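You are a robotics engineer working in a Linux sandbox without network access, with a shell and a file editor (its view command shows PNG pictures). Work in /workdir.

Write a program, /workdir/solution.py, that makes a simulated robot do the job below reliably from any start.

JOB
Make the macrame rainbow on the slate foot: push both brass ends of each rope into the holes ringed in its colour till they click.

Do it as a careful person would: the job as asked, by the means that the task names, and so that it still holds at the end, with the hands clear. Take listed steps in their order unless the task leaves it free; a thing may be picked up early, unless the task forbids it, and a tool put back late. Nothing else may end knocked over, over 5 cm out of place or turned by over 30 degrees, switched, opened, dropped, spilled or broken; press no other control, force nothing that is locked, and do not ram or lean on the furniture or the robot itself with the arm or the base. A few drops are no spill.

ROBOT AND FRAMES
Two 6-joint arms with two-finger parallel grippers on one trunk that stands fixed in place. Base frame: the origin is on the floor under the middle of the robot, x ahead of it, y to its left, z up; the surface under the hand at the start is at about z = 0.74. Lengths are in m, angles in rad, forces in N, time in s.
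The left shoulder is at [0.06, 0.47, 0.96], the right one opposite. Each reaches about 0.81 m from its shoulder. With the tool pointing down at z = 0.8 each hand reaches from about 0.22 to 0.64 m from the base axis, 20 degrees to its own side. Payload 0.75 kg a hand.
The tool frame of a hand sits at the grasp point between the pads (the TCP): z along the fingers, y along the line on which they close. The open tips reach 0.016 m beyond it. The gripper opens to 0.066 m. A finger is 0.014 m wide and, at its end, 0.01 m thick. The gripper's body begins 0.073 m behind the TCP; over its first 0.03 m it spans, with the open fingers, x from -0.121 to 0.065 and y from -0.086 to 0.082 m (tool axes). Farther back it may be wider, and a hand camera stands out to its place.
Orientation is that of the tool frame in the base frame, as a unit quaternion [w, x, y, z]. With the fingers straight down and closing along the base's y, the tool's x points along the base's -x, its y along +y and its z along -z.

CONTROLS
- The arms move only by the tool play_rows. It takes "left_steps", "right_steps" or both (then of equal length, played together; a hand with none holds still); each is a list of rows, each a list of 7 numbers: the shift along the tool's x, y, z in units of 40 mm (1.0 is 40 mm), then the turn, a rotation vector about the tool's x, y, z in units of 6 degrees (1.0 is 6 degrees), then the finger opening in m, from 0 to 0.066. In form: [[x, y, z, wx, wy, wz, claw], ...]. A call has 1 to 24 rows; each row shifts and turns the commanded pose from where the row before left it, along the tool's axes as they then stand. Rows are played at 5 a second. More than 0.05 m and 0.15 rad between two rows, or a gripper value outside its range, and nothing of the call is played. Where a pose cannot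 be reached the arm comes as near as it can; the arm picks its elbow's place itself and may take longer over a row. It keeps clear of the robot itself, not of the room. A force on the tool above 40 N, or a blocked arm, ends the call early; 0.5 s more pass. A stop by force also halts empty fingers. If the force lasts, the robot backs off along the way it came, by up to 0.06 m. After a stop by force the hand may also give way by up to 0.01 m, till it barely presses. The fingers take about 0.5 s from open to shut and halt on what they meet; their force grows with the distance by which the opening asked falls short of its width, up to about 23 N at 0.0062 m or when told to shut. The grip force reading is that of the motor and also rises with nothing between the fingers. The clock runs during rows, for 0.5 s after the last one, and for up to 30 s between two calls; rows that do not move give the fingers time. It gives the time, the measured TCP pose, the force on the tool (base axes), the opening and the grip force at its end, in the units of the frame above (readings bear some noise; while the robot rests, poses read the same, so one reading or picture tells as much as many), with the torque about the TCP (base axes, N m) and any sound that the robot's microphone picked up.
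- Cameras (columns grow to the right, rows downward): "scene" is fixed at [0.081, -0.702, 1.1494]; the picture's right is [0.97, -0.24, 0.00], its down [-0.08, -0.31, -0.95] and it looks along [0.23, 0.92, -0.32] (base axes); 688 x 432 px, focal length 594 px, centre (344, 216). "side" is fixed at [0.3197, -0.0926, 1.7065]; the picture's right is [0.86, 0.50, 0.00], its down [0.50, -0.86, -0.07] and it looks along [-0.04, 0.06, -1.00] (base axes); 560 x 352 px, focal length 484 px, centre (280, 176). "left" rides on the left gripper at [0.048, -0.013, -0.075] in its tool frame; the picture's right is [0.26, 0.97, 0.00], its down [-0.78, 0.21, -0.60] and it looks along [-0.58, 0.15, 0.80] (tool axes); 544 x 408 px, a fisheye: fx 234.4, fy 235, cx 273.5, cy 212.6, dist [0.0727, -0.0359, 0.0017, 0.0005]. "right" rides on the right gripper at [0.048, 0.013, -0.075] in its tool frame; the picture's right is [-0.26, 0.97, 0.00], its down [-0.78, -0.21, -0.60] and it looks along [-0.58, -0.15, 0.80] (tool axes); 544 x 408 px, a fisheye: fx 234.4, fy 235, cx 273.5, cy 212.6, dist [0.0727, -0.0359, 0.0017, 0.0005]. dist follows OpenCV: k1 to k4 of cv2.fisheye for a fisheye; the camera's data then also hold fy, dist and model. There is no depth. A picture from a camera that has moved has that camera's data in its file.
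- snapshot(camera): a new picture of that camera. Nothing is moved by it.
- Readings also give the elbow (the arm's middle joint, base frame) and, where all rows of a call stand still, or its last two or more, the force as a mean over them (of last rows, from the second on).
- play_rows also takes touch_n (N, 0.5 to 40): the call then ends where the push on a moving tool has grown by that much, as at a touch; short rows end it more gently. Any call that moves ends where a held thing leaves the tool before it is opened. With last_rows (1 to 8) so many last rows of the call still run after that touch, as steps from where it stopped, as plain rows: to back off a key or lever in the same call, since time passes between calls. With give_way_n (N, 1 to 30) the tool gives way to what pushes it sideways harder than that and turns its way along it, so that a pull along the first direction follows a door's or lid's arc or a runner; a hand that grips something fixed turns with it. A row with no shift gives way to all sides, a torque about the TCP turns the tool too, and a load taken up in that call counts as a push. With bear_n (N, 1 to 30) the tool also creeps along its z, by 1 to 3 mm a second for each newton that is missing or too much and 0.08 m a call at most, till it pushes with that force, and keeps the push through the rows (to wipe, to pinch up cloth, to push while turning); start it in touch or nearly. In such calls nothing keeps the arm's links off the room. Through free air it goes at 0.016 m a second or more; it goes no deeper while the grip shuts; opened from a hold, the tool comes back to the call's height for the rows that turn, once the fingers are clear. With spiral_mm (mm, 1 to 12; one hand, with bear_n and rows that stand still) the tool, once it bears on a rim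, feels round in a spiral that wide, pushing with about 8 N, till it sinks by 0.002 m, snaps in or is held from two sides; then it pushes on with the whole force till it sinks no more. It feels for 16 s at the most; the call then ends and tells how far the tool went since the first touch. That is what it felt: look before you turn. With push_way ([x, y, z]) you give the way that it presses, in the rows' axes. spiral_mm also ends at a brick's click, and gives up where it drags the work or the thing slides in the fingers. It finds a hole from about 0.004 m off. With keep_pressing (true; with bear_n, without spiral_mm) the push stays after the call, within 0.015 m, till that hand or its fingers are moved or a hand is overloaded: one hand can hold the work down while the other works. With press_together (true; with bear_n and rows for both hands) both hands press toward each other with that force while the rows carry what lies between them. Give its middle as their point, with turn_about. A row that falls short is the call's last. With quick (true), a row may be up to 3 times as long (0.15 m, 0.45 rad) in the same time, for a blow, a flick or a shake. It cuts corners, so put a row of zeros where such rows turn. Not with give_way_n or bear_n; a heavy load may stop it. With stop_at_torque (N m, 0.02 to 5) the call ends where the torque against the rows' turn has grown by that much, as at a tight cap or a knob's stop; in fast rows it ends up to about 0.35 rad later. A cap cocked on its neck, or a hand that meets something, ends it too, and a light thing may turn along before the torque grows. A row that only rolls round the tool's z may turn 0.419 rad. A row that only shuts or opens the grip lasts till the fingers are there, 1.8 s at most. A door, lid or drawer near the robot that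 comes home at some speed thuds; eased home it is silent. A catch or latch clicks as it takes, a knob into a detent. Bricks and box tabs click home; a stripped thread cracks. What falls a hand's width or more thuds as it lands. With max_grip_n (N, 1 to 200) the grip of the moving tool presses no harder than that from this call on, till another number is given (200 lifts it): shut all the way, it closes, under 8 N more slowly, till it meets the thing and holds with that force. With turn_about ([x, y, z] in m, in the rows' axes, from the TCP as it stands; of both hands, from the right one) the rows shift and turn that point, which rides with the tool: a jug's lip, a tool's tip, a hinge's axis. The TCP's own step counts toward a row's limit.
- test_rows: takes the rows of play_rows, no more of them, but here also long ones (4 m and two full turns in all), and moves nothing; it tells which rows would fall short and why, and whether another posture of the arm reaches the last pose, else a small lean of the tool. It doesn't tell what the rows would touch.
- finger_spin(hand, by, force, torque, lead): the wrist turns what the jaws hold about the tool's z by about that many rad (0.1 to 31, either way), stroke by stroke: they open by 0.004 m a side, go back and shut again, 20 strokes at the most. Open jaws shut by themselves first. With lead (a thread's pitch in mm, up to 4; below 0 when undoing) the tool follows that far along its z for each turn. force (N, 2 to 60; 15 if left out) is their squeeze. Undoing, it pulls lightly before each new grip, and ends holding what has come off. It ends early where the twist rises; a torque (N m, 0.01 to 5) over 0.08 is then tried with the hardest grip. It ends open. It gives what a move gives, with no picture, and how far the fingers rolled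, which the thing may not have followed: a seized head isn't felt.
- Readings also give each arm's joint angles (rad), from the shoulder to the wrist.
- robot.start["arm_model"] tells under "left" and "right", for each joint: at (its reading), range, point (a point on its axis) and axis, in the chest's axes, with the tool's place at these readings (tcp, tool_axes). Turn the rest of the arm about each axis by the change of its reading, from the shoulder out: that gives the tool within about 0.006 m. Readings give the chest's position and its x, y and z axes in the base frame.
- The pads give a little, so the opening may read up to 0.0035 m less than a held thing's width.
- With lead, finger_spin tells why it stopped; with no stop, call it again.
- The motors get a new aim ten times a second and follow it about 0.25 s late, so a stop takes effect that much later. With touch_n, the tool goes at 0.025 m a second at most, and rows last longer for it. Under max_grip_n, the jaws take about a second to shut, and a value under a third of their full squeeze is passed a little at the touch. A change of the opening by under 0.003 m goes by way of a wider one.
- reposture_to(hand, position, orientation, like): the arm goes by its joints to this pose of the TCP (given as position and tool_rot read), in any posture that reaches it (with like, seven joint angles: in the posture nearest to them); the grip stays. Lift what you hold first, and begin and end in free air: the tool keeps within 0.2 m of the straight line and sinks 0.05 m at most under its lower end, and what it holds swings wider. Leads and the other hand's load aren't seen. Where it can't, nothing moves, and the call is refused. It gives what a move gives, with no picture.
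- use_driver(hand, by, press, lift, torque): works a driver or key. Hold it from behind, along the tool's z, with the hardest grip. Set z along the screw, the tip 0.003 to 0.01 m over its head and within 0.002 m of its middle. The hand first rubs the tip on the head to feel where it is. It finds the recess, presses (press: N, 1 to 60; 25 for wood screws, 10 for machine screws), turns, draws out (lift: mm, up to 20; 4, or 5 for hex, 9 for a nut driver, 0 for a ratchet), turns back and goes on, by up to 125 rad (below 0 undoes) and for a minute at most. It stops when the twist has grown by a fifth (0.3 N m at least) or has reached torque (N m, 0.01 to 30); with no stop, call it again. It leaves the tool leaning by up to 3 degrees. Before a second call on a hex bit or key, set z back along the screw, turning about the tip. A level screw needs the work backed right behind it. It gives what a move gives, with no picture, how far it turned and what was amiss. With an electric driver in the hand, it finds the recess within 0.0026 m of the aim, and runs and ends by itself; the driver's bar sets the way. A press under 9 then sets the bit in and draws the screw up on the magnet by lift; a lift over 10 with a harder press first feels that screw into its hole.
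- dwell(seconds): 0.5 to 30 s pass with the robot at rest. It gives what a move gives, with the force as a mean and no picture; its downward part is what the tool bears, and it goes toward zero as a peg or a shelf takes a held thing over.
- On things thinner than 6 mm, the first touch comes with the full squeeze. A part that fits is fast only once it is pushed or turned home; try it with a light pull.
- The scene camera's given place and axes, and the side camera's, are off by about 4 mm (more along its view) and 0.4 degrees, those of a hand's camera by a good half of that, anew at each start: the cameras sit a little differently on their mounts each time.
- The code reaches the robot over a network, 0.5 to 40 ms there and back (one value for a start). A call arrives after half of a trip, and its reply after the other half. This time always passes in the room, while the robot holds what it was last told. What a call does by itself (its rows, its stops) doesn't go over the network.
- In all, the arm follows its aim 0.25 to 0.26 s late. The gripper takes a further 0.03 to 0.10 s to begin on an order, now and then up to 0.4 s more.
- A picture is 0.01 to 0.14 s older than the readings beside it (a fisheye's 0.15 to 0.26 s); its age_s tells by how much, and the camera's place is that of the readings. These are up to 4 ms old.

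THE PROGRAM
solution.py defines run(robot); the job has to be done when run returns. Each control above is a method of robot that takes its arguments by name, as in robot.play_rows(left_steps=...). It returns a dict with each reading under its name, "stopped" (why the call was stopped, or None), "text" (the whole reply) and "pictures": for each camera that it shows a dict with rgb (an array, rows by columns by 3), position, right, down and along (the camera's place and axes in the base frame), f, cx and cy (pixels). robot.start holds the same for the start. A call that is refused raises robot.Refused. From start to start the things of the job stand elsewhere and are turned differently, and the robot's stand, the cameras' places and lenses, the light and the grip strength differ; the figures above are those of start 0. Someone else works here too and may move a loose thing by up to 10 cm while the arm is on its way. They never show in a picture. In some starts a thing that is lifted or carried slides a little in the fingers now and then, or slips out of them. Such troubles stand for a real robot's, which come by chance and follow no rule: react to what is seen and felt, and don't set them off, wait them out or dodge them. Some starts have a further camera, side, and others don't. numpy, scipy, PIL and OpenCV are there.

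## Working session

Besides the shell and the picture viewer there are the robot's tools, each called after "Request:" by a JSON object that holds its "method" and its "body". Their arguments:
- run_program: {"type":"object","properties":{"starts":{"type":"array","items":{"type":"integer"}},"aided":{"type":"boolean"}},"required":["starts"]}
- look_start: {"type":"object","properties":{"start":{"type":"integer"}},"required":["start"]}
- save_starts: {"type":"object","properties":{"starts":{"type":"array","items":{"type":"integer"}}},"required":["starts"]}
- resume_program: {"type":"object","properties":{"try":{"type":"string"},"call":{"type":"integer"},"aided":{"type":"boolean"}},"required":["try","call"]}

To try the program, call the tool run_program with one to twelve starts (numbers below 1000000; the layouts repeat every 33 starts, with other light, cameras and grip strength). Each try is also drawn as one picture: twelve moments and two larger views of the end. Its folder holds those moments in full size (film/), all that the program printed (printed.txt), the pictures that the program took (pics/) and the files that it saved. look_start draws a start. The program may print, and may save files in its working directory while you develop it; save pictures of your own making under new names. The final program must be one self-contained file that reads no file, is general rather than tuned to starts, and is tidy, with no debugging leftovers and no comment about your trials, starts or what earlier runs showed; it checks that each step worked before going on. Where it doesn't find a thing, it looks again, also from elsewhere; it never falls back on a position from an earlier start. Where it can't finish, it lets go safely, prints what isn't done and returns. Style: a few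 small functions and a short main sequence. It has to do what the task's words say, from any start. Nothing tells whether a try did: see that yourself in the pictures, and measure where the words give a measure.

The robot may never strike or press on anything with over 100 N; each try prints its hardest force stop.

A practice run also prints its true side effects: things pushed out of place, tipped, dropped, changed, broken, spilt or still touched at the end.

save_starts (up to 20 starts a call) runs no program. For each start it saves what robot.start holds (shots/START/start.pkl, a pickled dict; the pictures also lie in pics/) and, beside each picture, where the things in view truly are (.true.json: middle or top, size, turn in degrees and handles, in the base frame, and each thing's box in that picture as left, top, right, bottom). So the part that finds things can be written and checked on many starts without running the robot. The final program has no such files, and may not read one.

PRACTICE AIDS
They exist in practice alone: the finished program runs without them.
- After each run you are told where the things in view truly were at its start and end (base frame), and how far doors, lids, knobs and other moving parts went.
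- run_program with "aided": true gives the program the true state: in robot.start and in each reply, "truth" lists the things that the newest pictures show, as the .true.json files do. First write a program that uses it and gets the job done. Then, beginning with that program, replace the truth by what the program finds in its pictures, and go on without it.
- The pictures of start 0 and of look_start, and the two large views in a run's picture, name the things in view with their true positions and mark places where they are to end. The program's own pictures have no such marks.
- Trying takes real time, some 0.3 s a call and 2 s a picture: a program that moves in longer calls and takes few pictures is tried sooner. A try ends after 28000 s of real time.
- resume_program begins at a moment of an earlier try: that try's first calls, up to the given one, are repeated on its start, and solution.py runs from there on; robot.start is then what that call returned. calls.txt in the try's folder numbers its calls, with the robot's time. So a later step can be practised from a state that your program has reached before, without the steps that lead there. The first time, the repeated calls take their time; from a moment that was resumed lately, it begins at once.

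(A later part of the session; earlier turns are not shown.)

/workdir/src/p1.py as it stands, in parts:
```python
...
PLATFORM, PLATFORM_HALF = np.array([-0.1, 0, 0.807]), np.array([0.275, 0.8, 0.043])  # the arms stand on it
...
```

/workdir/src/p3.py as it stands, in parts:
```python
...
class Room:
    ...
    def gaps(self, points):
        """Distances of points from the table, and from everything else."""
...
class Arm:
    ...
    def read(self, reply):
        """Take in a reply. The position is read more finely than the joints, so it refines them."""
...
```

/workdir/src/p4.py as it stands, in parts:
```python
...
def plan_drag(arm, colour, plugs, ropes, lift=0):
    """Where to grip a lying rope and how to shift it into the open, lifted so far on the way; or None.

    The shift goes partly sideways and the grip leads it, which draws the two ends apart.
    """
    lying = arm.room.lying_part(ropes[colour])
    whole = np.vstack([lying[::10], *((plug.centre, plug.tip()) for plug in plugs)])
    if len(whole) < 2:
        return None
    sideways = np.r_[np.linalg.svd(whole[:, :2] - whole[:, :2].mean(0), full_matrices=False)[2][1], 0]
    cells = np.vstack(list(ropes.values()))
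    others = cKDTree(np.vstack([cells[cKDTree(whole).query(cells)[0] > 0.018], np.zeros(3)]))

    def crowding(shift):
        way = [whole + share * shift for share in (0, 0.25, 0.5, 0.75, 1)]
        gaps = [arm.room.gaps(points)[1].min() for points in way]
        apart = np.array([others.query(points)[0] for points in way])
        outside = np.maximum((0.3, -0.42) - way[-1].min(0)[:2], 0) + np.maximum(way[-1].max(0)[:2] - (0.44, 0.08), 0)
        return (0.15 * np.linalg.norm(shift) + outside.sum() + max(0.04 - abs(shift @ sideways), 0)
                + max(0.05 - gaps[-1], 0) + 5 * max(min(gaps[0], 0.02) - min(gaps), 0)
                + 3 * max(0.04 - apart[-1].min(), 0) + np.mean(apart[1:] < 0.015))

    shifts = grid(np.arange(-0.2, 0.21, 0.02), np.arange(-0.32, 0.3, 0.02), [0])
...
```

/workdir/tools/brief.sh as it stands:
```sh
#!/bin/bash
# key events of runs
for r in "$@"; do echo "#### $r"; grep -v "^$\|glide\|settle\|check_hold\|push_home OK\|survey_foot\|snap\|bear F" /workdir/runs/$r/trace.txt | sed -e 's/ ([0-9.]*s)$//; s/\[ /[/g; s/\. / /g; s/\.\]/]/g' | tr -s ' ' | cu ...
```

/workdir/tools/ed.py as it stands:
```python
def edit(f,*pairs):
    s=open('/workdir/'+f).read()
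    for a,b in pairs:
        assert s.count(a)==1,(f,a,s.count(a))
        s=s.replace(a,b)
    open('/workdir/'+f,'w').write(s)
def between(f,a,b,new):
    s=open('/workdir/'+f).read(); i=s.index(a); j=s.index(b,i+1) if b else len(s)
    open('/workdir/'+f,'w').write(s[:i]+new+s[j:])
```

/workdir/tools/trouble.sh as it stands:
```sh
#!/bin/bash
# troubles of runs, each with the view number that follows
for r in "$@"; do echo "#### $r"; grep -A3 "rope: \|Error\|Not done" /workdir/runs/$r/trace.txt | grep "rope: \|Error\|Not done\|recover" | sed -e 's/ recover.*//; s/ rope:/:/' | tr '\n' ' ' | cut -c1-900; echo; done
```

Request:
{"method": "run_program", "body": {"starts": [49,16,34,67,38,33,46,13,71,52,37,76], "aided": true}}

```text
start 49: the program ran to its end; ended at 783 s after 610 calls; force stops 0; side effects: none; picture: runs/034_start49/film.png
truly, at the start (base frame, m): blue rope middle [0.325, -0.173, 0.747]; blue rope brass end middle [0.345, -0.113, 0.748], turned -38.0 degrees; blue rope brass end middle [0.377, -0.136, 0.748], turned 145.0 degrees; yellow rope middle [0.321, -0.066, 0.747]; yellow rope brass end middle [0.347, 0.014, 0.748], turned -41.0 degrees; yellow rope brass end middle [0.381, -0.006, 0.748], turned 152.0 degrees; red rope middle [0.15, -0.105, 0.743]; red rope brass end middle [0.194, -0.01, 0.748], turned -113.0 degrees; red rope brass end middle [0.227, -0.033, 0.748], turned 144.0 degrees; rainbow picture card middle [0.475, 0.197, 0.803], turned -84.0 degrees; slate rainbow foot middle [0.5, -0.063, 0.756], turned -76.0 degrees; white cord middle [0.616, -0.238, 0.741]
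truly, at the end (base frame, m): blue rope middle [0.499, -0.063, 0.838]; blue rope brass end middle [0.506, -0.098, 0.778], turned 16.0 degrees; blue rope brass end middle [0.489, -0.029, 0.778], turned 15.0 degrees; yellow rope middle [0.499, -0.064, 0.858]; yellow rope brass end middle [0.513, -0.125, 0.778], turned 19.0 degrees; yellow rope brass end middle [0.482, -0.002, 0.778], turned 24.0 degrees; red rope middle [0.515, -0.058, 0.874]; red rope brass end middle [0.52, -0.153, 0.778], turned 46.0 degrees; red rope brass end middle [0.476, 0.025, 0.778], turned 12.0 degrees; slate rainbow foot middle [0.498, -0.064, 0.756], turned -76.0 degrees; rainbow picture card middle [0.475, 0.197, 0.803], turned -84.0 degrees
SEATED {'red': {1, -1}, 'yellow': {1, -1}, 'blue': {1, -1}}

start 16: the program ran to its end; ended at 655 s after 531 calls; force stops 0; side effects: none; picture: runs/034_start16/film.png
truly, at the start (base frame, m): blue rope middle [0.325, -0.173, 0.747]; blue rope brass end middle [0.345, -0.113, 0.748], turned -38.0 degrees; blue rope brass end middle [0.377, -0.136, 0.748], turned 145.0 degrees; yellow rope middle [0.321, -0.066, 0.747]; yellow rope brass end middle [0.347, 0.014, 0.748], turned -41.0 degrees; yellow rope brass end middle [0.381, -0.006, 0.748], turned 152.0 degrees; red rope middle [0.15, -0.105, 0.743]; red rope brass end middle [0.194, -0.01, 0.748], turned -113.0 degrees; red rope brass end middle [0.227, -0.033, 0.748], turned 144.0 degrees; rainbow picture card middle [0.475, 0.197, 0.803], turned -84.0 degrees; slate rainbow foot middle [0.5, -0.063, 0.756], turned -76.0 degrees; white cord middle [0.616, -0.238, 0.741]
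truly, at the end (base frame, m): blue rope middle [0.5, -0.063, 0.838]; blue rope brass end middle [0.506, -0.098, 0.778], turned 39.0 degrees; blue rope brass end middle [0.489, -0.029, 0.778], turned 13.0 degrees; yellow rope middle [0.499, -0.065, 0.858]; yellow rope brass end middle [0.513, -0.126, 0.778], turned 17.0 degrees; yellow rope brass end middle [0.483, -0.002, 0.778], turned 18.0 degrees; red rope middle [0.513, -0.059, 0.875]; red rope brass end middle [0.52, -0.153, 0.778], turned 44.0 degrees; red rope brass end middle [0.476, 0.025, 0.779], turned 14.0 degrees; slate rainbow foot middle [0.498, -0.064, 0.756], turned -76.0 degrees; white cord middle [0.616, -0.238, 0.741]; rainbow picture card middle [0.475, 0.197, 0.803], turned -84.0 degrees
SEATED {'red': {1, -1}, 'yellow': {1, -1}, 'blue': {1, -1}}

start 34: the program ran to its end; ended at 1360 s after 1135 calls; force stops 0; side effects: none; picture: runs/034_start34/film.png
truly, at the start (base frame, m): blue rope middle [0.316, -0.084, 0.747]; blue rope brass end middle [0.315, -0.022, 0.748], turned -149.0 degrees; blue rope brass end middle [0.355, -0.033, 0.748], turned 162.0 degrees; yellow rope middle [0.3, -0.176, 0.75]; yellow rope brass end middle [0.274, -0.08, 0.748], turned 176.0 degrees; yellow rope brass end middle [0.384, -0.127, 0.75], turned 119.0 degrees; red rope middle [0.173, -0.249, 0.746]; red rope brass end middle [0.193, -0.146, 0.748], turned -103.0 degrees; red rope brass end middle [0.23, -0.16, 0.748], turned 158.0 degrees; rainbow picture card middle [0.468, 0.118, 0.803], turned -110.0 degrees; slate rainbow foot middle [0.448, -0.142, 0.756], turned -95.0 degrees; maroon cord middle [0.616, -0.002, 0.741]; white cord middle [0.616, -0.288, 0.741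]
truly, at the end (base frame, m): blue rope middle [0.326, -0.081, 0.747]; blue rope brass end middle [0.34, -0.019, 0.748], turned 167.0 degrees; blue rope brass end middle [0.378, -0.042, 0.748], turned 148.0 degrees; yellow rope middle [0.3, -0.176, 0.75]; yellow rope brass end middle [0.275, -0.08, 0.748], turned 177.0 degrees; yellow rope brass end middle [0.381, -0.125, 0.75], turned 119.0 degrees; red rope middle [0.17, 0.088, 0.689]; red rope brass end middle [0.167, 0.089, 0.529], turned -99.0 degrees; red rope brass end middle [0.307, 0.066, 0.75], turned -100.0 degrees; slate rainbow foot middle [0.448, -0.142, 0.756], turned -95.0 degrees; rainbow picture card middle [0.468, 0.118, 0.803], turned -110.0 degrees; maroon cord middle [0.616, -0.002, 0.741]; white cord middle [0.616, -0.288, 0.741]
SEATED {'red': set(), 'yellow': set(), 'blue': set()}

start 67: the program ran to its end; ended at 757 s after 610 calls; force stops 0; side effects: none; picture: runs/034_start67/film.png
truly, at the start (base frame, m): blue rope middle [0.316, -0.084, 0.747]; blue rope brass end middle [0.315, -0.021, 0.748], turned -149.0 degrees; blue rope brass end middle [0.356, -0.032, 0.748], turned 162.0 degrees; yellow rope middle [0.3, -0.176, 0.75]; yellow rope brass end middle [0.274, -0.08, 0.748], turned 176.0 degrees; yellow rope brass end middle [0.385, -0.127, 0.75], turned 119.0 degrees; red rope middle [0.173, -0.249, 0.746]; red rope brass end middle [0.193, -0.146, 0.748], turned -103.0 degrees; red rope brass end middle [0.23, -0.16, 0.748], turned 158.0 degrees; rainbow picture card middle [0.468, 0.118, 0.803], turned -110.0 degrees; slate rainbow foot middle [0.448, -0.142, 0.756], turned -95.0 degrees; maroon cord middle [0.616, -0.002, 0.741];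 white cord middle [0.616, -0.288, 0.741]
truly, at the end (base frame, m): blue rope middle [0.447, -0.144, 0.838]; blue rope brass end middle [0.443, -0.178, 0.778], turned -10.0 degrees; blue rope brass end middle [0.45, -0.107, 0.778], turned -17.0 degrees; yellow rope middle [0.433, -0.137, 0.855]; yellow rope brass end middle [0.439, -0.206, 0.778], turned -80.0 degrees; yellow rope brass end middle [0.453, -0.079, 0.778], turned -34.0 degrees; red rope middle [0.455, -0.144, 0.877]; red rope brass end middle [0.437, -0.234, 0.779], turned -3.0 degrees; red rope brass end middle [0.456, -0.052, 0.778], turned -22.0 degrees; slate rainbow foot middle [0.446, -0.143, 0.756], turned -96.0 degrees; white cord middle [0.616, -0.288, 0.741]
SEATED {'red': {1, -1}, 'yellow': {1, -1}, 'blue': {1, -1}}

start 38: the program ran to its end; ended at 650 s after 527 calls; force stops 0; side effects: none; picture: runs/034_start38/film.png
truly, at the start (base frame, m): blue rope middle [0.395, -0.128, 0.747]; blue rope brass end middle [0.351, -0.082, 0.748], turned 23.0 degrees; blue rope brass end middle [0.388, -0.065, 0.748], turned -154.0 degrees; yellow rope middle [0.29, -0.044, 0.747]; yellow rope brass end middle [0.277, 0.042, 0.748], turned -17.0 degrees; yellow rope brass end middle [0.316, 0.034, 0.748], turned 170.0 degrees; red rope middle [0.219, -0.093, 0.747]; red rope brass end middle [0.199, 0.009, 0.748], turned 8.0 degrees; red rope brass end middle [0.238, 0.014, 0.748], turned -173.0 degrees; rainbow picture card middle [0.466, 0.167, 0.803], turned -96.0 degrees; slate rainbow foot middle [0.488, -0.136, 0.756], turned -96.0 degrees; white cord middle [0.616, -0.238, 0.741]; maroon cord middle [0.616, 0.048, 0.741]
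truly, at the end (base frame, m): blue rope middle [0.487, -0.137, 0.838]; blue rope brass end middle [0.482, -0.172, 0.778], turned -8.0 degrees; blue rope brass end middle [0.49, -0.101, 0.778], turned 20.0 degrees; yellow rope middle [0.488, -0.133, 0.858]; yellow rope brass end middle [0.479, -0.2, 0.778], turned -3.0 degrees; yellow rope brass end middle [0.494, -0.073, 0.778], turned -5.0 degrees; red rope middle [0.491, -0.141, 0.877]; red rope brass end middle [0.476, -0.227, 0.778], turned -3.0 degrees; red rope brass end middle [0.497, -0.046, 0.778], turned -1.0 degrees; slate rainbow foot middle [0.486, -0.137, 0.756], turned -97.0 degrees; white cord middle [0.616, -0.238, 0.741]; maroon cord middle [0.616, 0.048, 0.741]; rainbow picture card middle [0.466, 0.167, 0.803], turned -96.0 degrees
SEATED {'red': {1, -1}, 'yellow': {1, -1}, 'blue': {1, -1}}

start 33: the program ran to its end; ended at 1243 s after 987 calls; force stops 0; side effects: none; picture: runs/034_start33/film.png
truly, at the start (base frame, m): blue rope middle [0.357, -0.038, 0.747]; blue rope brass end middle [0.352, 0.025, 0.748], turned -15.0 degrees; blue rope brass end middle [0.391, 0.016, 0.748], turned 168.0 degrees; yellow rope middle [0.242, -0.026, 0.757]; yellow rope brass end middle [0.26, 0.057, 0.748], turned -114.0 degrees; yellow rope brass end middle [0.305, 0.031, 0.748], turned 157.0 degrees; red rope middle [0.247, -0.117, 0.753]; red rope brass end middle [0.198, -0.015, 0.748], turned -154.0 degrees; red rope brass end middle [0.264, -0.019, 0.748], turned 178.0 degrees; rainbow picture card middle [0.504, 0.179, 0.803], turned -79.0 degrees; slate rainbow foot middle [0.508, -0.08, 0.756], turned -107.0 degrees; maroon cord middle [0.616, 0.048, 0.741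]
truly, at the end (base frame, m): blue rope middle [0.509, -0.08, 0.838]; blue rope brass end middle [0.497, -0.113, 0.778], turned -16.0 degrees; blue rope brass end middle [0.518, -0.045, 0.778], turned -18.0 degrees; yellow rope middle [0.517, -0.08, 0.856]; yellow rope brass end middle [0.527, -0.019, 0.778], turned 113.0 degrees; yellow rope brass end middle [0.489, -0.14, 0.779], turned 123.0 degrees; red rope middle [0.499, -0.066, 0.872]; red rope brass end middle [0.48, -0.167, 0.778], turned -1.0 degrees; red rope brass end middle [0.535, 0.008, 0.778], turned 14.0 degrees; slate rainbow foot middle [0.508, -0.079, 0.756], turned -107.0 degrees
SEATED {'red': {1, -1}, 'yellow': {1, -1}, 'blue': {1, -1}}

start 46: the program ran to its end; ended at 635 s after 512 calls; force stops 0; side effects: none; picture: runs/034_start46/film.png
truly, at the start (base frame, m): blue rope middle [0.382, -0.002, 0.747]; blue rope brass end middle [0.338, 0.044, 0.748], turned 24.0 degrees; blue rope brass end middle [0.374, 0.061, 0.748], turned -154.0 degrees; yellow rope middle [0.291, -0.096, 0.747]; yellow rope brass end middle [0.284, -0.012, 0.748], turned -18.0 degrees; yellow rope brass end middle [0.323, -0.017, 0.748], turned 175.0 degrees; red rope middle [0.198, -0.035, 0.747]; red rope brass end middle [0.217, 0.069, 0.748], turned -19.0 degrees; red rope brass end middle [0.254, 0.054, 0.748], turned 158.0 degrees; rainbow picture card middle [0.464, 0.206, 0.803], turned -94.0 degrees; slate rainbow foot middle [0.46, -0.059, 0.756], turned -84.0 degrees; maroon cord middle [0.616, 0.048, 0.741]
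truly, at the end (base frame, m): blue rope middle [0.46, -0.059, 0.838]; blue rope brass end middle [0.462, -0.094, 0.778], turned 6.0 degrees; blue rope brass end middle [0.456, -0.023, 0.778], turned 7.0 degrees; yellow rope middle [0.46, -0.058, 0.858]; yellow rope brass end middle [0.464, -0.122, 0.778], turned 6.0 degrees; yellow rope brass end middle [0.453, 0.005, 0.778], turned 8.0 degrees; red rope middle [0.465, -0.057, 0.877]; red rope brass end middle [0.467, -0.15, 0.778], turned 28.0 degrees; red rope brass end middle [0.451, 0.033, 0.779], turned 5.0 degrees; slate rainbow foot middle [0.459, -0.059, 0.756], turned -85.0 degrees; rainbow picture card middle [0.464, 0.206, 0.803], turned -94.0 degrees
SEATED {'red': {1, -1}, 'yellow': {1, -1}, 'blue': {1, -1}}

start 13: the program ran to its end; ended at 641 s after 526 calls; force stops 0; side effects: none; picture: runs/034_start13/film.png
truly, at the start (base frame, m): blue rope middle [0.382, -0.002, 0.747]; blue rope brass end middle [0.338, 0.044, 0.748], turned 24.0 degrees; blue rope brass end middle [0.374, 0.062, 0.748], turned -154.0 degrees; yellow rope middle [0.291, -0.096, 0.747]; yellow rope brass end middle [0.284, -0.012, 0.748], turned -18.0 degrees; yellow rope brass end middle [0.323, -0.017, 0.748], turned 175.0 degrees; red rope middle [0.198, -0.035, 0.747]; red rope brass end middle [0.217, 0.069, 0.748], turned -19.0 degrees; red rope brass end middle [0.254, 0.054, 0.748], turned 158.0 degrees; rainbow picture card middle [0.464, 0.206, 0.803], turned -94.0 degrees; slate rainbow foot middle [0.46, -0.058, 0.756], turned -84.0 degrees; maroon cord middle [0.616, 0.048, 0.741]; white cord middle [0.616, -0.238, 0.741]
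truly, at the end (base frame, m): blue rope middle [0.46, -0.059, 0.838]; blue rope brass end middle [0.461, -0.094, 0.778], turned -1.0 degrees; blue rope brass end middle [0.455, -0.023, 0.778], turned 5.0 degrees; yellow rope middle [0.458, -0.059, 0.858]; yellow rope brass end middle [0.464, -0.122, 0.778], turned 0.0 degrees; yellow rope brass end middle [0.453, 0.005, 0.778], turned 7.0 degrees; red rope middle [0.463, -0.059, 0.877]; red rope brass end middle [0.466, -0.15, 0.778], turned 7.0 degrees; red rope brass end middle [0.45, 0.032, 0.778], turned 5.0 degrees; slate rainbow foot middle [0.458, -0.059, 0.756], turned -85.0 degrees; white cord middle [0.616, -0.238, 0.741]; rainbow picture card middle [0.464, 0.206, 0.803], turned -94.0 degrees
SEATED {'red': {1, -1}, 'yellow': {1, -1}, 'blue': {1, -1}}

start 71: the program ran to its end; ended at 538 s after 430 calls; force stops 0; side effects: none; picture: runs/034_start71/film.png
truly, at the start (base frame, m): blue rope middle [0.395, -0.128, 0.747]; blue rope brass end middle [0.351, -0.082, 0.748], turned 23.0 degrees; blue rope brass end middle [0.388, -0.065, 0.748], turned -154.0 degrees; yellow rope middle [0.29, -0.044, 0.747]; yellow rope brass end middle [0.277, 0.042, 0.748], turned -17.0 degrees; yellow rope brass end middle [0.316, 0.034, 0.748], turned 170.0 degrees; red rope middle [0.219, -0.093, 0.747]; red rope brass end middle [0.199, 0.009, 0.748], turned 8.0 degrees; red rope brass end middle [0.238, 0.014, 0.748], turned -173.0 degrees; rainbow picture card middle [0.466, 0.167, 0.803], turned -96.0 degrees; slate rainbow foot middle [0.488, -0.136, 0.756], turned -96.0 degrees; maroon cord middle [0.616, 0.048, 0.741]
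truly, at the end (base frame, m): blue rope middle [0.488, -0.137, 0.838]; blue rope brass end middle [0.482, -0.172, 0.778], turned -10.0 degrees; blue rope brass end middle [0.491, -0.101, 0.778], turned -10.0 degrees; yellow rope middle [0.487, -0.132, 0.858]; yellow rope brass end middle [0.479, -0.2, 0.778], turned -7.0 degrees; yellow rope brass end middle [0.494, -0.073, 0.778], turned -5.0 degrees; red rope middle [0.499, -0.143, 0.876]; red rope brass end middle [0.475, -0.228, 0.778], turned 26.0 degrees; red rope brass end middle [0.498, -0.046, 0.778], turned -6.0 degrees; slate rainbow foot middle [0.486, -0.137, 0.756], turned -97.0 degrees
SEATED {'red': {1, -1}, 'yellow': {1, -1}, 'blue': {1, -1}}

start 52: the program ran to its end; ended at 580 s after 478 calls; force stops 0; side effects: none; picture: runs/034_start52/film.png
truly, at the start (base frame, m): blue rope middle [0.34, -0.25, 0.747]; blue rope brass end middle [0.358, -0.189, 0.748], turned -36.0 degrees; blue rope brass end middle [0.391, -0.211, 0.748], turned 146.0 degrees; yellow rope middle [0.299, -0.061, 0.747]; yellow rope brass end middle [0.28, 0.023, 0.748], turned -2.0 degrees; yellow rope brass end middle [0.319, 0.021, 0.748], turned 180.0 degrees; red rope middle [0.219, -0.146, 0.747]; red rope brass end middle [0.219, -0.04, 0.748], turned -9.0 degrees; red rope brass end middle [0.258, -0.048, 0.748], turned 169.0 degrees; rainbow picture card middle [0.454, 0.145, 0.803], turned -120.0 degrees; slate rainbow foot middle [0.487, -0.148, 0.756], turned -96.0 degrees; maroon cord middle [0.616, -0.002, 0.741]; white cord middle [0.616, -0.288, 0.741]
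truly, at the end (base frame, m): blue rope middle [0.484, -0.149, 0.838]; blue rope brass end middle [0.479, -0.184, 0.778], turned -6.0 degrees; blue rope brass end middle [0.488, -0.114, 0.778], turned 20.0 degrees; yellow rope middle [0.485, -0.147, 0.858]; yellow rope brass end middle [0.476, -0.212, 0.778], turned -6.0 degrees; yellow rope brass end middle [0.491, -0.086, 0.778], turned -7.0 degrees; red rope middle [0.492, -0.15, 0.877]; red rope brass end middle [0.472, -0.24, 0.778], turned 15.0 degrees; red rope brass end middle [0.495, -0.058, 0.778], turned -2.0 degrees; slate rainbow foot middle [0.483, -0.149, 0.756], turned -97.0 degrees; white cord middle [0.616, -0.288, 0.741]
SEATED {'red': {1, -1}, 'yellow': {1, -1}, 'blue': {1, -1}}

start 37: the program ran to its end; ended at 701 s after 556 calls; force stops 0; side effects: none; picture: runs/034_start37/film.png
truly, at the start (base frame, m): blue rope middle [0.315, -0.069, 0.768]; blue rope brass end middle [0.375, -0.047, 0.749], turned 154.0 degrees; blue rope brass end middle [0.37, -0.103, 0.749], turned 171.0 degrees; yellow rope middle [0.319, -0.085, 0.747]; yellow rope brass end middle [0.296, -0.003, 0.748], turned 1.0 degrees; yellow rope brass end middle [0.338, 0.0, 0.748], turned 86.0 degrees; red rope middle [0.215, -0.076, 0.747]; red rope brass end middle [0.2, 0.029, 0.748], turned -1.0 degrees; red rope brass end middle [0.24, 0.027, 0.748], turned 176.0 degrees; rainbow picture card middle [0.513, 0.193, 0.803], turned -81.0 degrees; slate rainbow foot middle [0.488, -0.061, 0.756], turned -88.0 degrees; white cord middle [0.616, -0.238, 0.741]; maroon cord middle [0.616, 0.048, 0.741]
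truly, at the end (base frame, m): blue rope middle [0.484, -0.063, 0.838]; blue rope brass end middle [0.483, -0.099, 0.778], turned -2.0 degrees; blue rope brass end middle [0.484, -0.028, 0.778], turned 4.0 degrees; yellow rope middle [0.485, -0.064, 0.858]; yellow rope brass end middle [0.483, -0.127, 0.778], turned 1.0 degrees; yellow rope brass end middle [0.484, 0.0, 0.778], turned 0.0 degrees; red rope middle [0.494, -0.064, 0.877]; red rope brass end middle [0.483, -0.155, 0.778], turned 28.0 degrees; red rope brass end middle [0.485, 0.028, 0.778], turned 0.0 degrees; slate rainbow foot middle [0.484, -0.064, 0.756], turned -91.0 degrees; white cord middle [0.616, -0.238, 0.741]; maroon cord middle [0.616, 0.048, 0.741]
SEATED {'red': {1, -1}, 'yellow': {1, -1}, 'blue': {1, -1}}

start 76: the program ran to its end; ended at 636 s after 507 calls; force stops 0; side effects: none; picture: runs/034_start76/film.png
truly, at the start (base frame, m): blue rope middle [0.343, 0.016, 0.747]; blue rope brass end middle [0.346, 0.081, 0.748], turned -31.0 degrees; blue rope brass end middle [0.382, 0.063, 0.748], turned 155.0 degrees; yellow rope middle [0.289, -0.056, 0.753]; yellow rope brass end middle [0.265, 0.021, 0.748], turned -3.0 degrees; yellow rope brass end middle [0.305, 0.021, 0.748], turned -174.0 degrees; red rope middle [0.221, -0.101, 0.747]; red rope brass end middle [0.19, 0.0, 0.748], turned 9.0 degrees; red rope brass end middle [0.229, 0.005, 0.748], turned -174.0 degrees; slate rainbow foot middle [0.462, -0.052, 0.756], turned -90.0 degrees; rainbow picture card middle [0.518, 0.2, 0.803], turned -86.0 degrees
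truly, at the end (base frame, m): blue rope middle [0.461, -0.048, 0.838]; blue rope brass end middle [0.459, -0.088, 0.778], turned -3.0 degrees; blue rope brass end middle [0.461, -0.017, 0.778], turned -2.0 degrees; yellow rope middle [0.456, -0.053, 0.858]; yellow rope brass end middle [0.461, 0.011, 0.778], turned -3.0 degrees; yellow rope brass end middle [0.459, -0.116, 0.778], turned 2.0 degrees; red rope middle [0.466, -0.052, 0.877]; red rope brass end middle [0.458, -0.144, 0.778], turned 4.0 degrees; red rope brass end middle [0.462, 0.039, 0.778], turned -2.0 degrees; slate rainbow foot middle [0.46, -0.052, 0.756], turned -91.0 degrees
SEATED {'red': {1, -1}, 'yellow': {1, -1}, 'blue': {1, -1}}
```

```bash
cd /workdir; tools/trouble.sh $(ls runs | grep ^034); tools/brief.sh 034_start34 | head -70
```

```text
#### 034_start13

#### 034_start16

#### 034_start33
red: something is in the fingers' way [72 81s v17] yellow: the grip is too shallow yellow: something is in the fingers' way [416 510s v78] yellow: the fingers closed on nothing, or on the wrong thing [491 606s v90] yellow: the fingers closed on nothing, or on the wrong thing [532 662s v95] yellow: the fingers closed on nothing, or on the wrong thing [566 710s v99] yellow: something is in the fingers' way [638 804s v111] blue: the plug slipped out of the fingers blue: the arm fell short: stopped in row 8 (right hand): the held thing left the tool; the commanded pose is now the measured one [812 1016s v144] 

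#### 034_start34
red: no loose end can be gripped [108 127s v23] red: no loose end can be gripped [196 232s v41] red: no loose end can be gripped [285 339s v59] red: no loose end can be gripped [371 441s v77] red: no loose end can be gripped [465 553s v95] red: no loose end can be gripped [552 657s v113] red: no loose end can be gripped [639 766s v131] red: something is in the fingers' way [708 854s v143] red: no loose end can be gripped [790 948s v161] red: no loose end can be gripped [881 1059s v179] red: no loose end can be gripped [974 1171s v197] red: no loose end can be gripped [1058 1271s v215] yellow: the fingers closed on nothing, or on the wrong thing [1096 1317s v223] yellow: something is in the fingers' way [1135 1360s v231] 

#### 034_start37

#### 034_start38
red: the arm fell short: stopped in row 1 (right hand): the held thing left the tool; the commanded pose is now the measured one [92 116s v19] yellow: the plug slipped out of the fingers 

#### 034_start46
yellow: the fingers closed on nothing, or on the wrong thing [270 341s v50] 

#### 034_start49
yellow: the arm fell short: stopped in row 1 (right hand): the held thing left the tool; the commanded pose is now the measured one [300 384s v54] 

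#### 034_start52

#### 034_start67
red: something is in the fingers' way [51 59s v11] yellow: something is in the fingers' way [260 316s v51] 

#### 034_start71

#### 034_start76

#### 034_start34
[31 27s v9] loose_ends red 0.57@[232 -175 753][0.4 0.9 -0.1]
[39 34s v11] loose_ends red 0.61@[233 -173 750][0.4 0.9 -0.1] 0.56@[198 -157 754][0.3 0.9 -0.3]
[39 34s v11] plan_grasp none
[39 34s v11] plan_drag cost 2.90 at [233 -173 748] (foot [-219 -45 -24]) ax [0.43 0.9 0 ] z [-0.39 0.18 -0.9 ] op 0.021 y3.5 wrist 1 shift [40 220 8] n2
[57 73s v11] drag_clear done
[76 88s v17] loose_ends red 0.81@[263 46 750][0.9 0.5 0 ]
[76 88s v17] plan_grasp none
[76 88s v17] plan_drag cost 0.01 at [263 46 748] (foot [-216 176 -24]) ax [-0.85 -0.52 0 ] z [0.02 -0.03 -1 ] op 0.029 y0.0 wrist 1 shift [60 0 8] n2
[90 113s v17] drag_clear done
[108 127s v23] loose_ends red 0.86@[311 42 749][1 0.3 0 ]
[108 127s v23] crosses_on_top True
[108 127s v23] plan_grasp none
red rope: no loose end can be gripped
[108 127s v23] recover opening 0.065
[126 143s v29] loose_ends red 0.81@[310 43 749][1 0.2 0 ]
[126 143s v29] plan_grasp none
[126 143s v29] plan_drag cost 1.07 at [240 21 748] (foot [-235 148 -24]) ax [-0.96 0.28 0 ] z [-0.24 0.11 -0.96] op 0.038 y0.0 wrist 1 shift [20 60 8] n2
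[140 170s v29] drag_clear done
[158 184s v35] loose_ends red 0.87@[322 67 750][1 -0.1 0.1]
[158 184s v35] plan_grasp none
[158 184s v35] plan_drag cost 0.03 at [260 72 748] (foot [-220 201 -24]) ax [-1 0.07 0 ] z [-0 -0.03 -1 ] op 0.029 y0.0 wrist 1 shift [-0 -60 8] n2
[178 218s v35] drag_clear done
[196 232s v41] loose_ends red 0.88@[319 4 750][1 -0.2 0.1]
[196 232s v41] plan_grasp none
red rope: no loose end can be gripped
[196 232s v41] recover opening 0.066
[215 249s v47] loose_ends red 0.90@[319 5 750][1 -0.2 0.1]
[215 249s v47] plan_grasp none
[215 249s v47] plan_drag cost 0.60 at [292 10 748] (foot [-180 143 -24]) ax [-0.72 0.7 0 ] z [0.04 0.04 -1 ] op 0.038 y0.0 wrist 1 shift [20 60 8] n2
[228 275s v47] drag_clear done
[246 289s v53] loose_ends red 0.88@[314 56 751][1 -0.1 0.1]
[246 289s v53] plan_grasp none
[246 289s v53] plan_drag cost 1.41 at [228 67 748] (foot [-251 192 -24]) ax [-0.72 0.7 0 ] z [-0.38 0.33 -0.87] op 0.038 y-0.0 wrist 1 shift [40 40 8] n2
[267 325s v53] drag_clear done
[285 339s v59] loose_ends red 0.88@[294 63 751][1 -0.2 0.1]
[285 339s v59] plan_grasp none
red rope: no loose end can be gripped
[285 339s v59] recover opening 0.066
[303 354s v65] loose_ends red 0.87@[294 64 750][1 -0.3 0.1]
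[303 354s v65] plan_grasp none
[303 354s v65] plan_drag cost 3.39 at [213 80 748] (foot [-267 203 -24]) ax [-0.73 0.69 0 ] z [-0.44 0.27 -0.86] op 0.038 y0.0 wrist 1 shift [60 -60 8] n2
[321 386s v65] drag_clear done
[340 401s v71] loose_ends red 0.90@[305 -4 750][0.9 -0.4 0.1]
[340 401s v71] crosses_on_top True
[340 401s v71] plan_grasp none
[340 401s v71] plan_drag cost 0.51 at [264 9 748] (foot [-208 139 -24]) ax [-0.66 0.75 0 ] z [-0.02 -0.02 -1 ] op 0.038 y0.0 wrist 1 shift [60 20 8] n2
[353 427s v71] drag_clear done
[371 441s v77] loose_ends red 0.90@[289 30 750][1 -0.1 0 ]
[371 441s v77] crosses_on_top True
[371 441s v77] plan_grasp none
red rope: no loose end can be gripped
[371 441s v77] recover opening 0.066
[389 457s v83] loose_ends red 0.88@[289 30 749][1 -0.1 0 ]
[389 457s v83] plan_grasp none
[389 457s v83] plan_drag cost 0.99 at [252 32 748] (foot [-222 160 -24]) ax [-0.85 -0.52 0 ] z [-0.03 0.05 -1 ] op 0.038 y0.0 wrist 1 shift [40 40 8] n2
[409 491s v83] drag_clear done
[427 505s v89] loose_ends red 0.86@[306 80 749][1 0.3 0 ]
[427 505s v89] crosses_on_top True
[427 505s v89] plan_grasp none
[427 505s v89] plan_drag cost 0.48 at [275 70 748] (foot [-203 200 -24]) ax [-0.68 -0.73 0 ] z [-0.02 0.02 -1 ] op 0.038 y0.0 wrist 1 shift [40 -40 8] n2
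 [446 537.5 play_rows] {'heard': 'thud'}
[447 539s v89] drag_clear done
[465 553s v95] loose_ends red 0.85@[311 41 749][1 0.1 0 ]
[465 553s v95] crosses_on_top True
[465 553s v95] plan_grasp none
red rope: no loose end can be gripped
[465 553s v95] recover opening 0.066
[484 570s v101] loose_ends red 0.88@[311 41 751][1 0.1 0.1]
[484 570s v101] plan_grasp none
```

View /workdir/runs/034_start34/film.png

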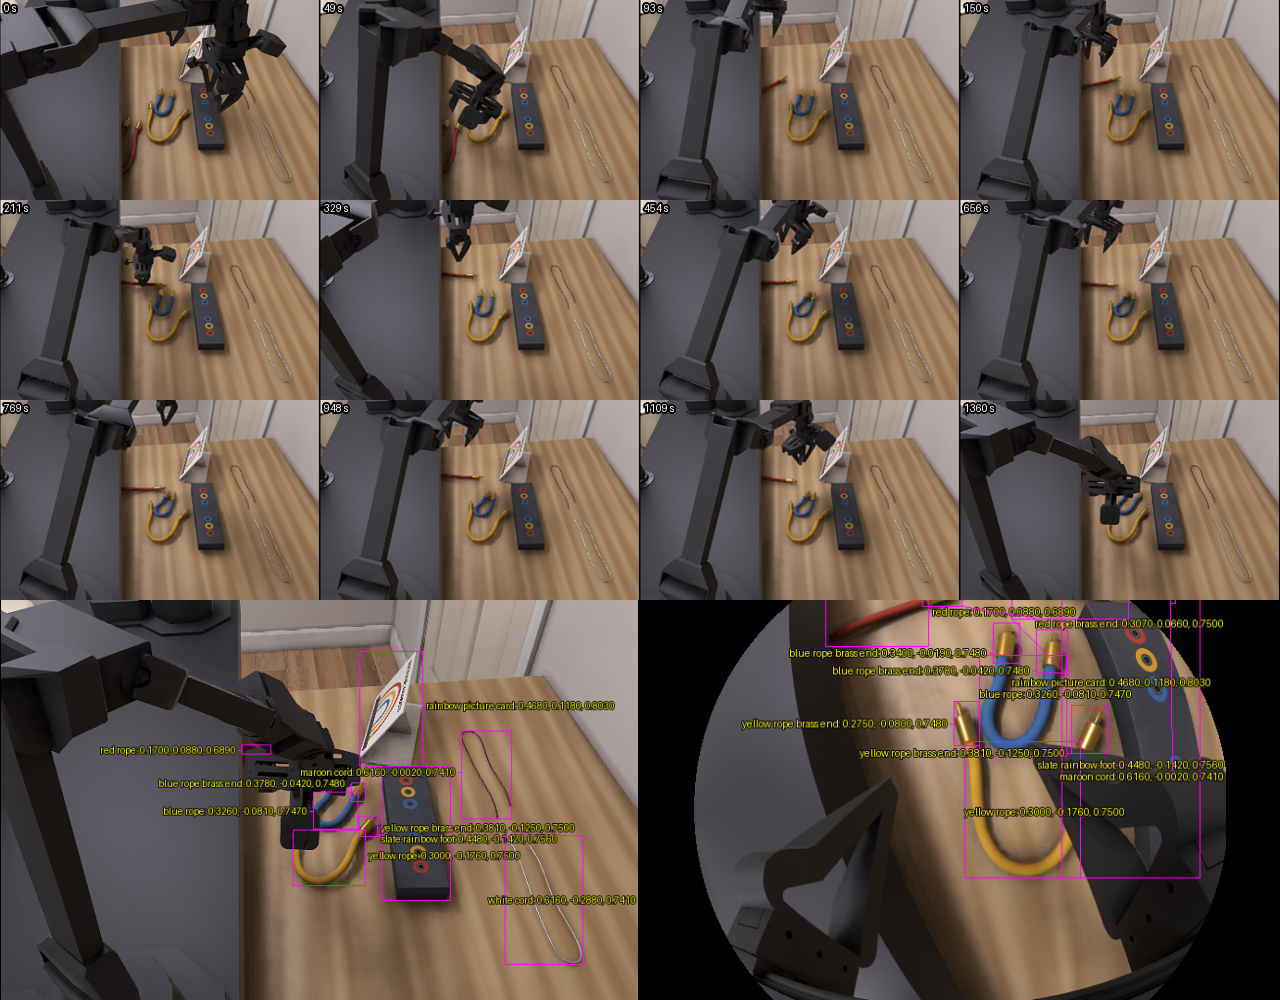

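```bash
cd /workdir; cat > /tmp/e.py <<'E'
exec(open('/workdir/tools/ed.py').read())
edit('src/p4.py',
('''    The shift goes partly sideways and the grip leads it, which draws the two ends apart.
''','''    The shift goes partly sideways and the grip leads it, which draws the two ends apart.
    A rope that reaches under the platform is drawn well out, or it would slide off the table's edge there.
'''),
('''np.zeros(3)]))

    def crowding''','''np.zeros(3)]))
    outward = 0.15 if whole[:, 0].min() < PLATFORM[0] + PLATFORM_HALF[0] + 0.025 else -1

    def crowding'''),
('''                + max(0.05 - gaps[-1], 0) + 5 * max(min(gaps[0], 0.02) - min(gaps), 0)
                + 3 * max(0.04 - apart[-1].min(), 0) + np.mean(apart[1:] < 0.015))
''','''                + max(0.05 - gaps[-1], 0) + 10 * max(min(gaps[0], 0.02) - min(gaps), 0)
                + 3 * max(0.04 - apart[-1].min(), 0) + np.mean(apart[1:] < 0.015) + 2 * max(outward - shift[0], 0))
'''))
E
python /tmp/e.py; sed -i "s/old=re.sub(r'\\\\(foot.\*?\\\\)','',old)\[:110\]/old=re.sub(r'\\\\(foot.*?\\\\)','',old)[:140]/" tools/t44.py; OMP_NUM_THREADS=1 python tools/t44.py 034_start34 034_start49 034_start16 034_start67 034_start38 034_start33 034_start46 034_start13 034_start52 034_start37 034_start76| sed -e 's/ ax \[[^]]*\]//; s/ z \[[^]]*\]//' | paste - - - | tr -s ' ' | cut -c1-250
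```

```text
034_start34 v11 red	 OLD cost 2.90 at [ 233. -173. 748.] op 0.021 y3.5 wrist 1 shift [ 40. 220. 8.] n2 (9.4s)	 NEW cost 1.81 at [ 221. -203. 747.] op 0.038 roll 0 w1 shift [ 140. -180. 8.] (5.0s)
034_start34 v17 red	 OLD cost 0.01 at [263. 46. 748.] op 0.029 y0.0 wrist 1 shift [60. 0. 8.] n2 (3.2s)	 NEW none (2.7s)
034_start34 v29 red	 OLD cost 1.07 at [240. 21. 748.] op 0.038 y0.0 wrist 1 shift [20. 60. 8.] n2 (3.4s)	 NEW none (3.1s)
034_start34 v35 red	 OLD cost 0.03 at [260. 72. 748.] op 0.029 y0.0 wrist 1 shift [ -0. -60. 8.] n2 (2.8s)	 NEW none (2.9s)
034_start34 v47 red	 OLD cost 0.60 at [292. 10. 748.] op 0.038 y0.0 wrist 1 shift [20. 60. 8.] n2 (4.1s)	 NEW cost 1.38 at [232. 23. 747.] op 0.038 roll 2 w1 shift [40. 80. 8.] (4.1s)
034_start34 v53 red	 OLD cost 1.41 at [228. 67. 748.] op 0.038 y-0.0 wrist 1 shift [40. 40. 8.] n2 (3.4s)	 NEW none (3.8s)
034_start34 v65 red	 OLD cost 3.39 at [213. 80. 748.] op 0.038 y0.0 wrist 1 shift [ 60. -60. 8.] n2 (5.4s)	 NEW cost 1.37 at [249. 73. 747.] op 0.038 roll 3 w1 shift [ 60. -60. 8.] (2.6s)
034_start34 v71 red	 OLD cost 0.51 at [264. 9. 748.] op 0.038 y0.0 wrist 1 shift [60. 20. 8.] n2 (3.4s)	 NEW cost 0.44 at [264. 9. 747.] op 0.038 roll 2 w1 shift [60. 20. 8.] (4.4s)
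034_start34 v83 red	 OLD cost 0.99 at [252. 32. 748.] op 0.038 y0.0 wrist 1 shift [40. 40. 8.] n2 (3.1s)	 NEW cost 0.55 at [252. 32. 747.] op 0.038 roll 3 w1 shift [ 80. -40. 8.] (3.1s)
034_start34 v89 red	 OLD cost 0.48 at [275. 70. 748.] op 0.038 y0.0 wrist 1 shift [ 40. -40. 8.] n2 (3.3s)	 NEW none (4.5s)
034_start34 v101 red	 OLD cost 0.60 at [268. 36. 748.] op 0.038 y0.0 wrist 1 shift [40. 40. 8.] n2 (3.8s)	 NEW none (3.9s)
034_start34 v107 red	 OLD cost 0.17 at [323. 68. 748.] op 0.029 y0.0 wrist 1 shift [ 20. -60. 8.] n2 (3.2s)	 NEW none (4.1s)
034_start34 v119 red	 OLD cost 1.00 at [256. 19. 748.] op 0.029 y0.0 wrist 1 shift [40. 40. 8.] n2 (3.4s)	 NEW cost 0.11 at [256. 19. 747.] op 0.029 roll 3 w1 shift [ 80. -20. 8.] (4.0s)
034_start34 v125 red	 OLD cost 0.67 at [322. 55. 748.] op 0.038 y-0.0 wrist 1 shift [ 20. -60. 8.] n2 (4.6s)	 NEW none (3.7s)
034_start34 v137 red	 OLD cost 0.99 at [252. -4. 748.] op 0.038 y0.0 wrist 1 shift [40. 80. 8.] n2 (3.3s)	 NEW none (4.2s)
034_start34 v143 red	 OLD cost 1.04 at [252. 68. 748.] op 0.029 y0.0 wrist 1 shift [ 20. -60. 8.] n2 (2.6s)	 NEW none (3.3s)
034_start34 v149 red	 OLD cost 1.27 at [227. 63. 748.] op 0.029 y-0.0 wrist 1 shift [ 20. -60. 8.] n2 (3.2s)	 NEW none (4.2s)
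034_start34 v155 red	 OLD cost 1.91 at [228. 16. 748.] op 0.038 y-0.0 wrist 1 shift [20. 60. 8.] n2 (3.3s)	 NEW none (4.4s)
034_start34 v167 red	 OLD cost 0.55 at [312. 52. 748.] op 0.038 y0.0 wrist 1 shift [ 40. -40. 8.] n2 (3.3s)	 NEW none (4.5s)
034_start34 v173 red	 OLD cost 1.60 at [240. 44. 748.] op 0.038 y0.0 wrist 1 shift [40. 40. 8.] n2 (2.3s)	 NEW none (2.9s)
034_start34 v185 red	 OLD cost 0.84 at [312. 72. 748.] op 0.038 y-0.0 wrist 1 shift [ 20. -60. 8.] n2 (2.6s)	 NEW none (3.0s)
034_start34 v191 red	 OLD cost 3.20 at [228. 53. 748.] op 0.038 y-0.0 wrist 1 shift [60. 40. 8.] n2 (3.1s)	 NEW cost 1.21 at [204. 60. 747.] op 0.021 roll 2 w1 shift [ 80. -40. 8.] (3.7s)
034_start34 v203 red	 OLD cost 0.65 at [281. 84. 748.] op 0.038 y0.0 wrist 1 shift [ 40. -60. 8.] n2 (3.1s)	 NEW cost 1.28 at [281. 84. 747.] op 0.038 roll 8 w1 shift [ 60. -80. 8.] (3.5s)
034_start34 v209 red	 OLD cost 1.53 at [272. 36. 748.] op 0.038 y-0.0 wrist 1 shift [40. 40. 8.] n2 (3.1s)	 NEW cost 0.08 at [272. 36. 747.] op 0.029 roll 3 w1 shift [ 80. -40. 8.] (3.3s)
034_start49 v11 red	 OLD cost 1.11 at [230. -43. 748.] op 0.038 y-0.0 wrist 1 shift [ 120. -280. 8.] n2 (4.6s)	 NEW cost 1.01 at [230. -43. 747.] op 0.038 roll 1 w1 shift [ 180. -280. 8.] (3.1s)
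034_start49 v17 red	 OLD cost 0.00 at [ 357. -322. 748.] op 0.029 y0.0 wrist 1 shift [ 60. -40. 8.] n2 (7.2s)	 NEW cost 0.00 at [ 357. -322. 747.] op 0.029 roll 1 w1 shift [140. -20. 8.] (5.2s)
034_start49 v60 yellow	 OLD cost 0.03 at [256. -24. 748.] op 0.029 y-0.0 wrist 1 shift [20. 60. 8.] n2 (7.5s)	 NEW cost 0.03 at [256. -24. 747.] op 0.029 roll 2 w1 shift [20. 60. 8.] (8.1s)
034_start16 v11 red	 OLD cost 0.92 at [230. -41. 748.] op 0.038 y0.0 wrist 1 shift [ 100. -260. 8.] n2 (8.0s)	 NEW cost 1.02 at [230. -41. 747.] op 0.038 roll 2 w1 shift [ 140. -280. 8.] (3.0s)
034_start16 v17 red	 OLD cost 0.00 at [ 335. -294. 748.] op 0.029 y0.0 wrist 1 shift [ 80. -20. 8.] n2 (4.7s)	 NEW cost 0.00 at [ 335. -294. 747.] op 0.029 roll 1 w1 shift [140. 0. 8.] (5.8s)
034_start67 v11 red	 OLD cost 2.03 at [ 231. -172. 748.] op 0.038 y0.0 wrist 1 shift [ 140. -180. 8.] n2 (4.8s)	 NEW cost 2.15 at [ 231. -172. 747.] op 0.038 roll 4 w1 shift [ 140. -180. 8.] (6.0s)
034_start67 v18 red	 OLD cost 2.31 at [ 197. -301. 748.] op 0.038 y-0.0 wrist 1 shift [ 120. -180. 8.] n2 (6.4s)	 NEW cost 2.31 at [ 197. -301. 747.] op 0.038 roll 2 w1 shift [ 160. -180. 8.] (5.9s)
034_start67 v57 yellow	 OLD cost 0.03 at [ 299. -233. 748.] op 0.029 y-0.0 wrist 1 shift [-40. -60. 8.] n2 (10.4s)	 NEW cost 0.03 at [ 299. -233. 747.] op 0.029 roll 2 w1 shift [-20. -60. 8.] (11.0s)
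034_start38 v9 red	 OLD cost 1.49 at [ 221. -166. 748.] op 0.021 y3.5 wrist 1 shift [ 140. -240. 8.] n2 (17.2s)	 NEW cost 1.49 at [ 221. -166. 747.] op 0.021 roll 3 w1 shift [ 160. -240. 8.] (11.2s)
034_start33 v17 yellow	 OLD cost 3.69 at [196. -68. 748.] op 0.020 y-0.0 wrist 1 shift [ 40. 120. 8.] n3 (5.9s)	 NEW cost 0.09 at [287. 31. 747.] op 0.029 roll 1 w1 shift [ 140. -300. 8.] (5.8s)
034_start33 v30 yellow	 OLD cost 0.18 at [282. 27. 748.] op 0.029 y0.0 wrist 1 shift [ 140. -320. 8.] n3 (5.5s)	 NEW cost 0.16 at [282. 27. 747.] op 0.029 roll 1 w1 shift [ 140. -320. 8.] (5.9s)
034_start33 v150 blue	 OLD cost 0.22 at [361. -40. 748.] op 0.029 y-0.0 wrist 1 shift [ 40. -40. 8.] n2 (7.1s)	 NEW cost 0.22 at [361. -40. 747.] op 0.029 roll 3 w1 shift [ 40. -40. 8.] (7.9s)
034_start46 v9 red	 OLD cost 1.98 at [240. 50. 748.] op 0.021 y-3.5 wrist 1 shift [ 200. -320. 8.] n2 (5.8s)	 NEW cost 1.93 at [240. 50. 747.] op 0.038 roll 9 w1 shift [ 200. -320. 8.] (6.3s)
034_start46 v69 blue	 OLD cost 0.01 at [330. 40. 748.] op 0.029 y-0.0 wrist 1 shift [-20. -60. 8.] n2 (7.9s)	 NEW cost 0.00 at [330. 40. 747.] op 0.029 roll 0 w1 shift [-20. -60. 8.] (6.2s)
034_start13 v11 red	 OLD cost 1.54 at [201. -85. 748.] op 0.038 y0.0 wrist 1 shift [ 200. -320. 8.] n2 (10.4s)	 NEW cost 1.54 at [201. -85. 747.] op 0.038 roll 1 w1 shift [ 200. -320. 8.] (5.5s)
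034_start52 v11 red	 OLD cost 0.84 at [ 242. -181. 748.] op 0.038 y0.0 wrist 1 shift [ 40. -240. 8.] n2 (8.2s)	 NEW cost 0.84 at [ 242. -181. 747.] op 0.038 roll 1 w1 shift [ 160. -280. 8.] (8.2s)
034_start37 v9 red	 OLD cost 1.44 at [ 239. -143. 748.] op 0.020 y0.0 wrist 1 shift [ 100. -260. 8.] n2 (14.6s)	 NEW cost 1.44 at [ 239. -143. 747.] op 0.020 roll 6 w1 shift [ 160. -260. 8.] (9.0s)
034_start37 v45 blue	 OLD cost 0.46 at [ 370. -105. 748.] op 0.021 y3.5 wrist 1 shift [ 20. -220. 8.] n3 (2.9s)	 NEW cost 0.43 at [ 370. -105. 747.] op 0.021 roll 2 w1 shift [ 20. -220. 8.] (2.5s)
034_start76 v9 red	 OLD cost 0.97 at [ 261. -128. 748.] op 0.021 y-3.5 wrist 1 shift [ 100. -240. 8.] n2 (17.6s)	 NEW cost 0.97 at [ 261. -128. 747.] op 0.021 roll 6 w1 shift [ 160. -240. 8.] (10.1s)
034_start76 v49 blue	 OLD cost 0.53 at [357. -12. 748.] op 0.021 y-3.5 wrist 1 shift [ -0. -320. 8.] n3 (5.6s)	 NEW cost 0.53 at [357. -12. 747.] op 0.021 roll 2 w1 shift [ -0. -320. 8.] (6.3s)
```

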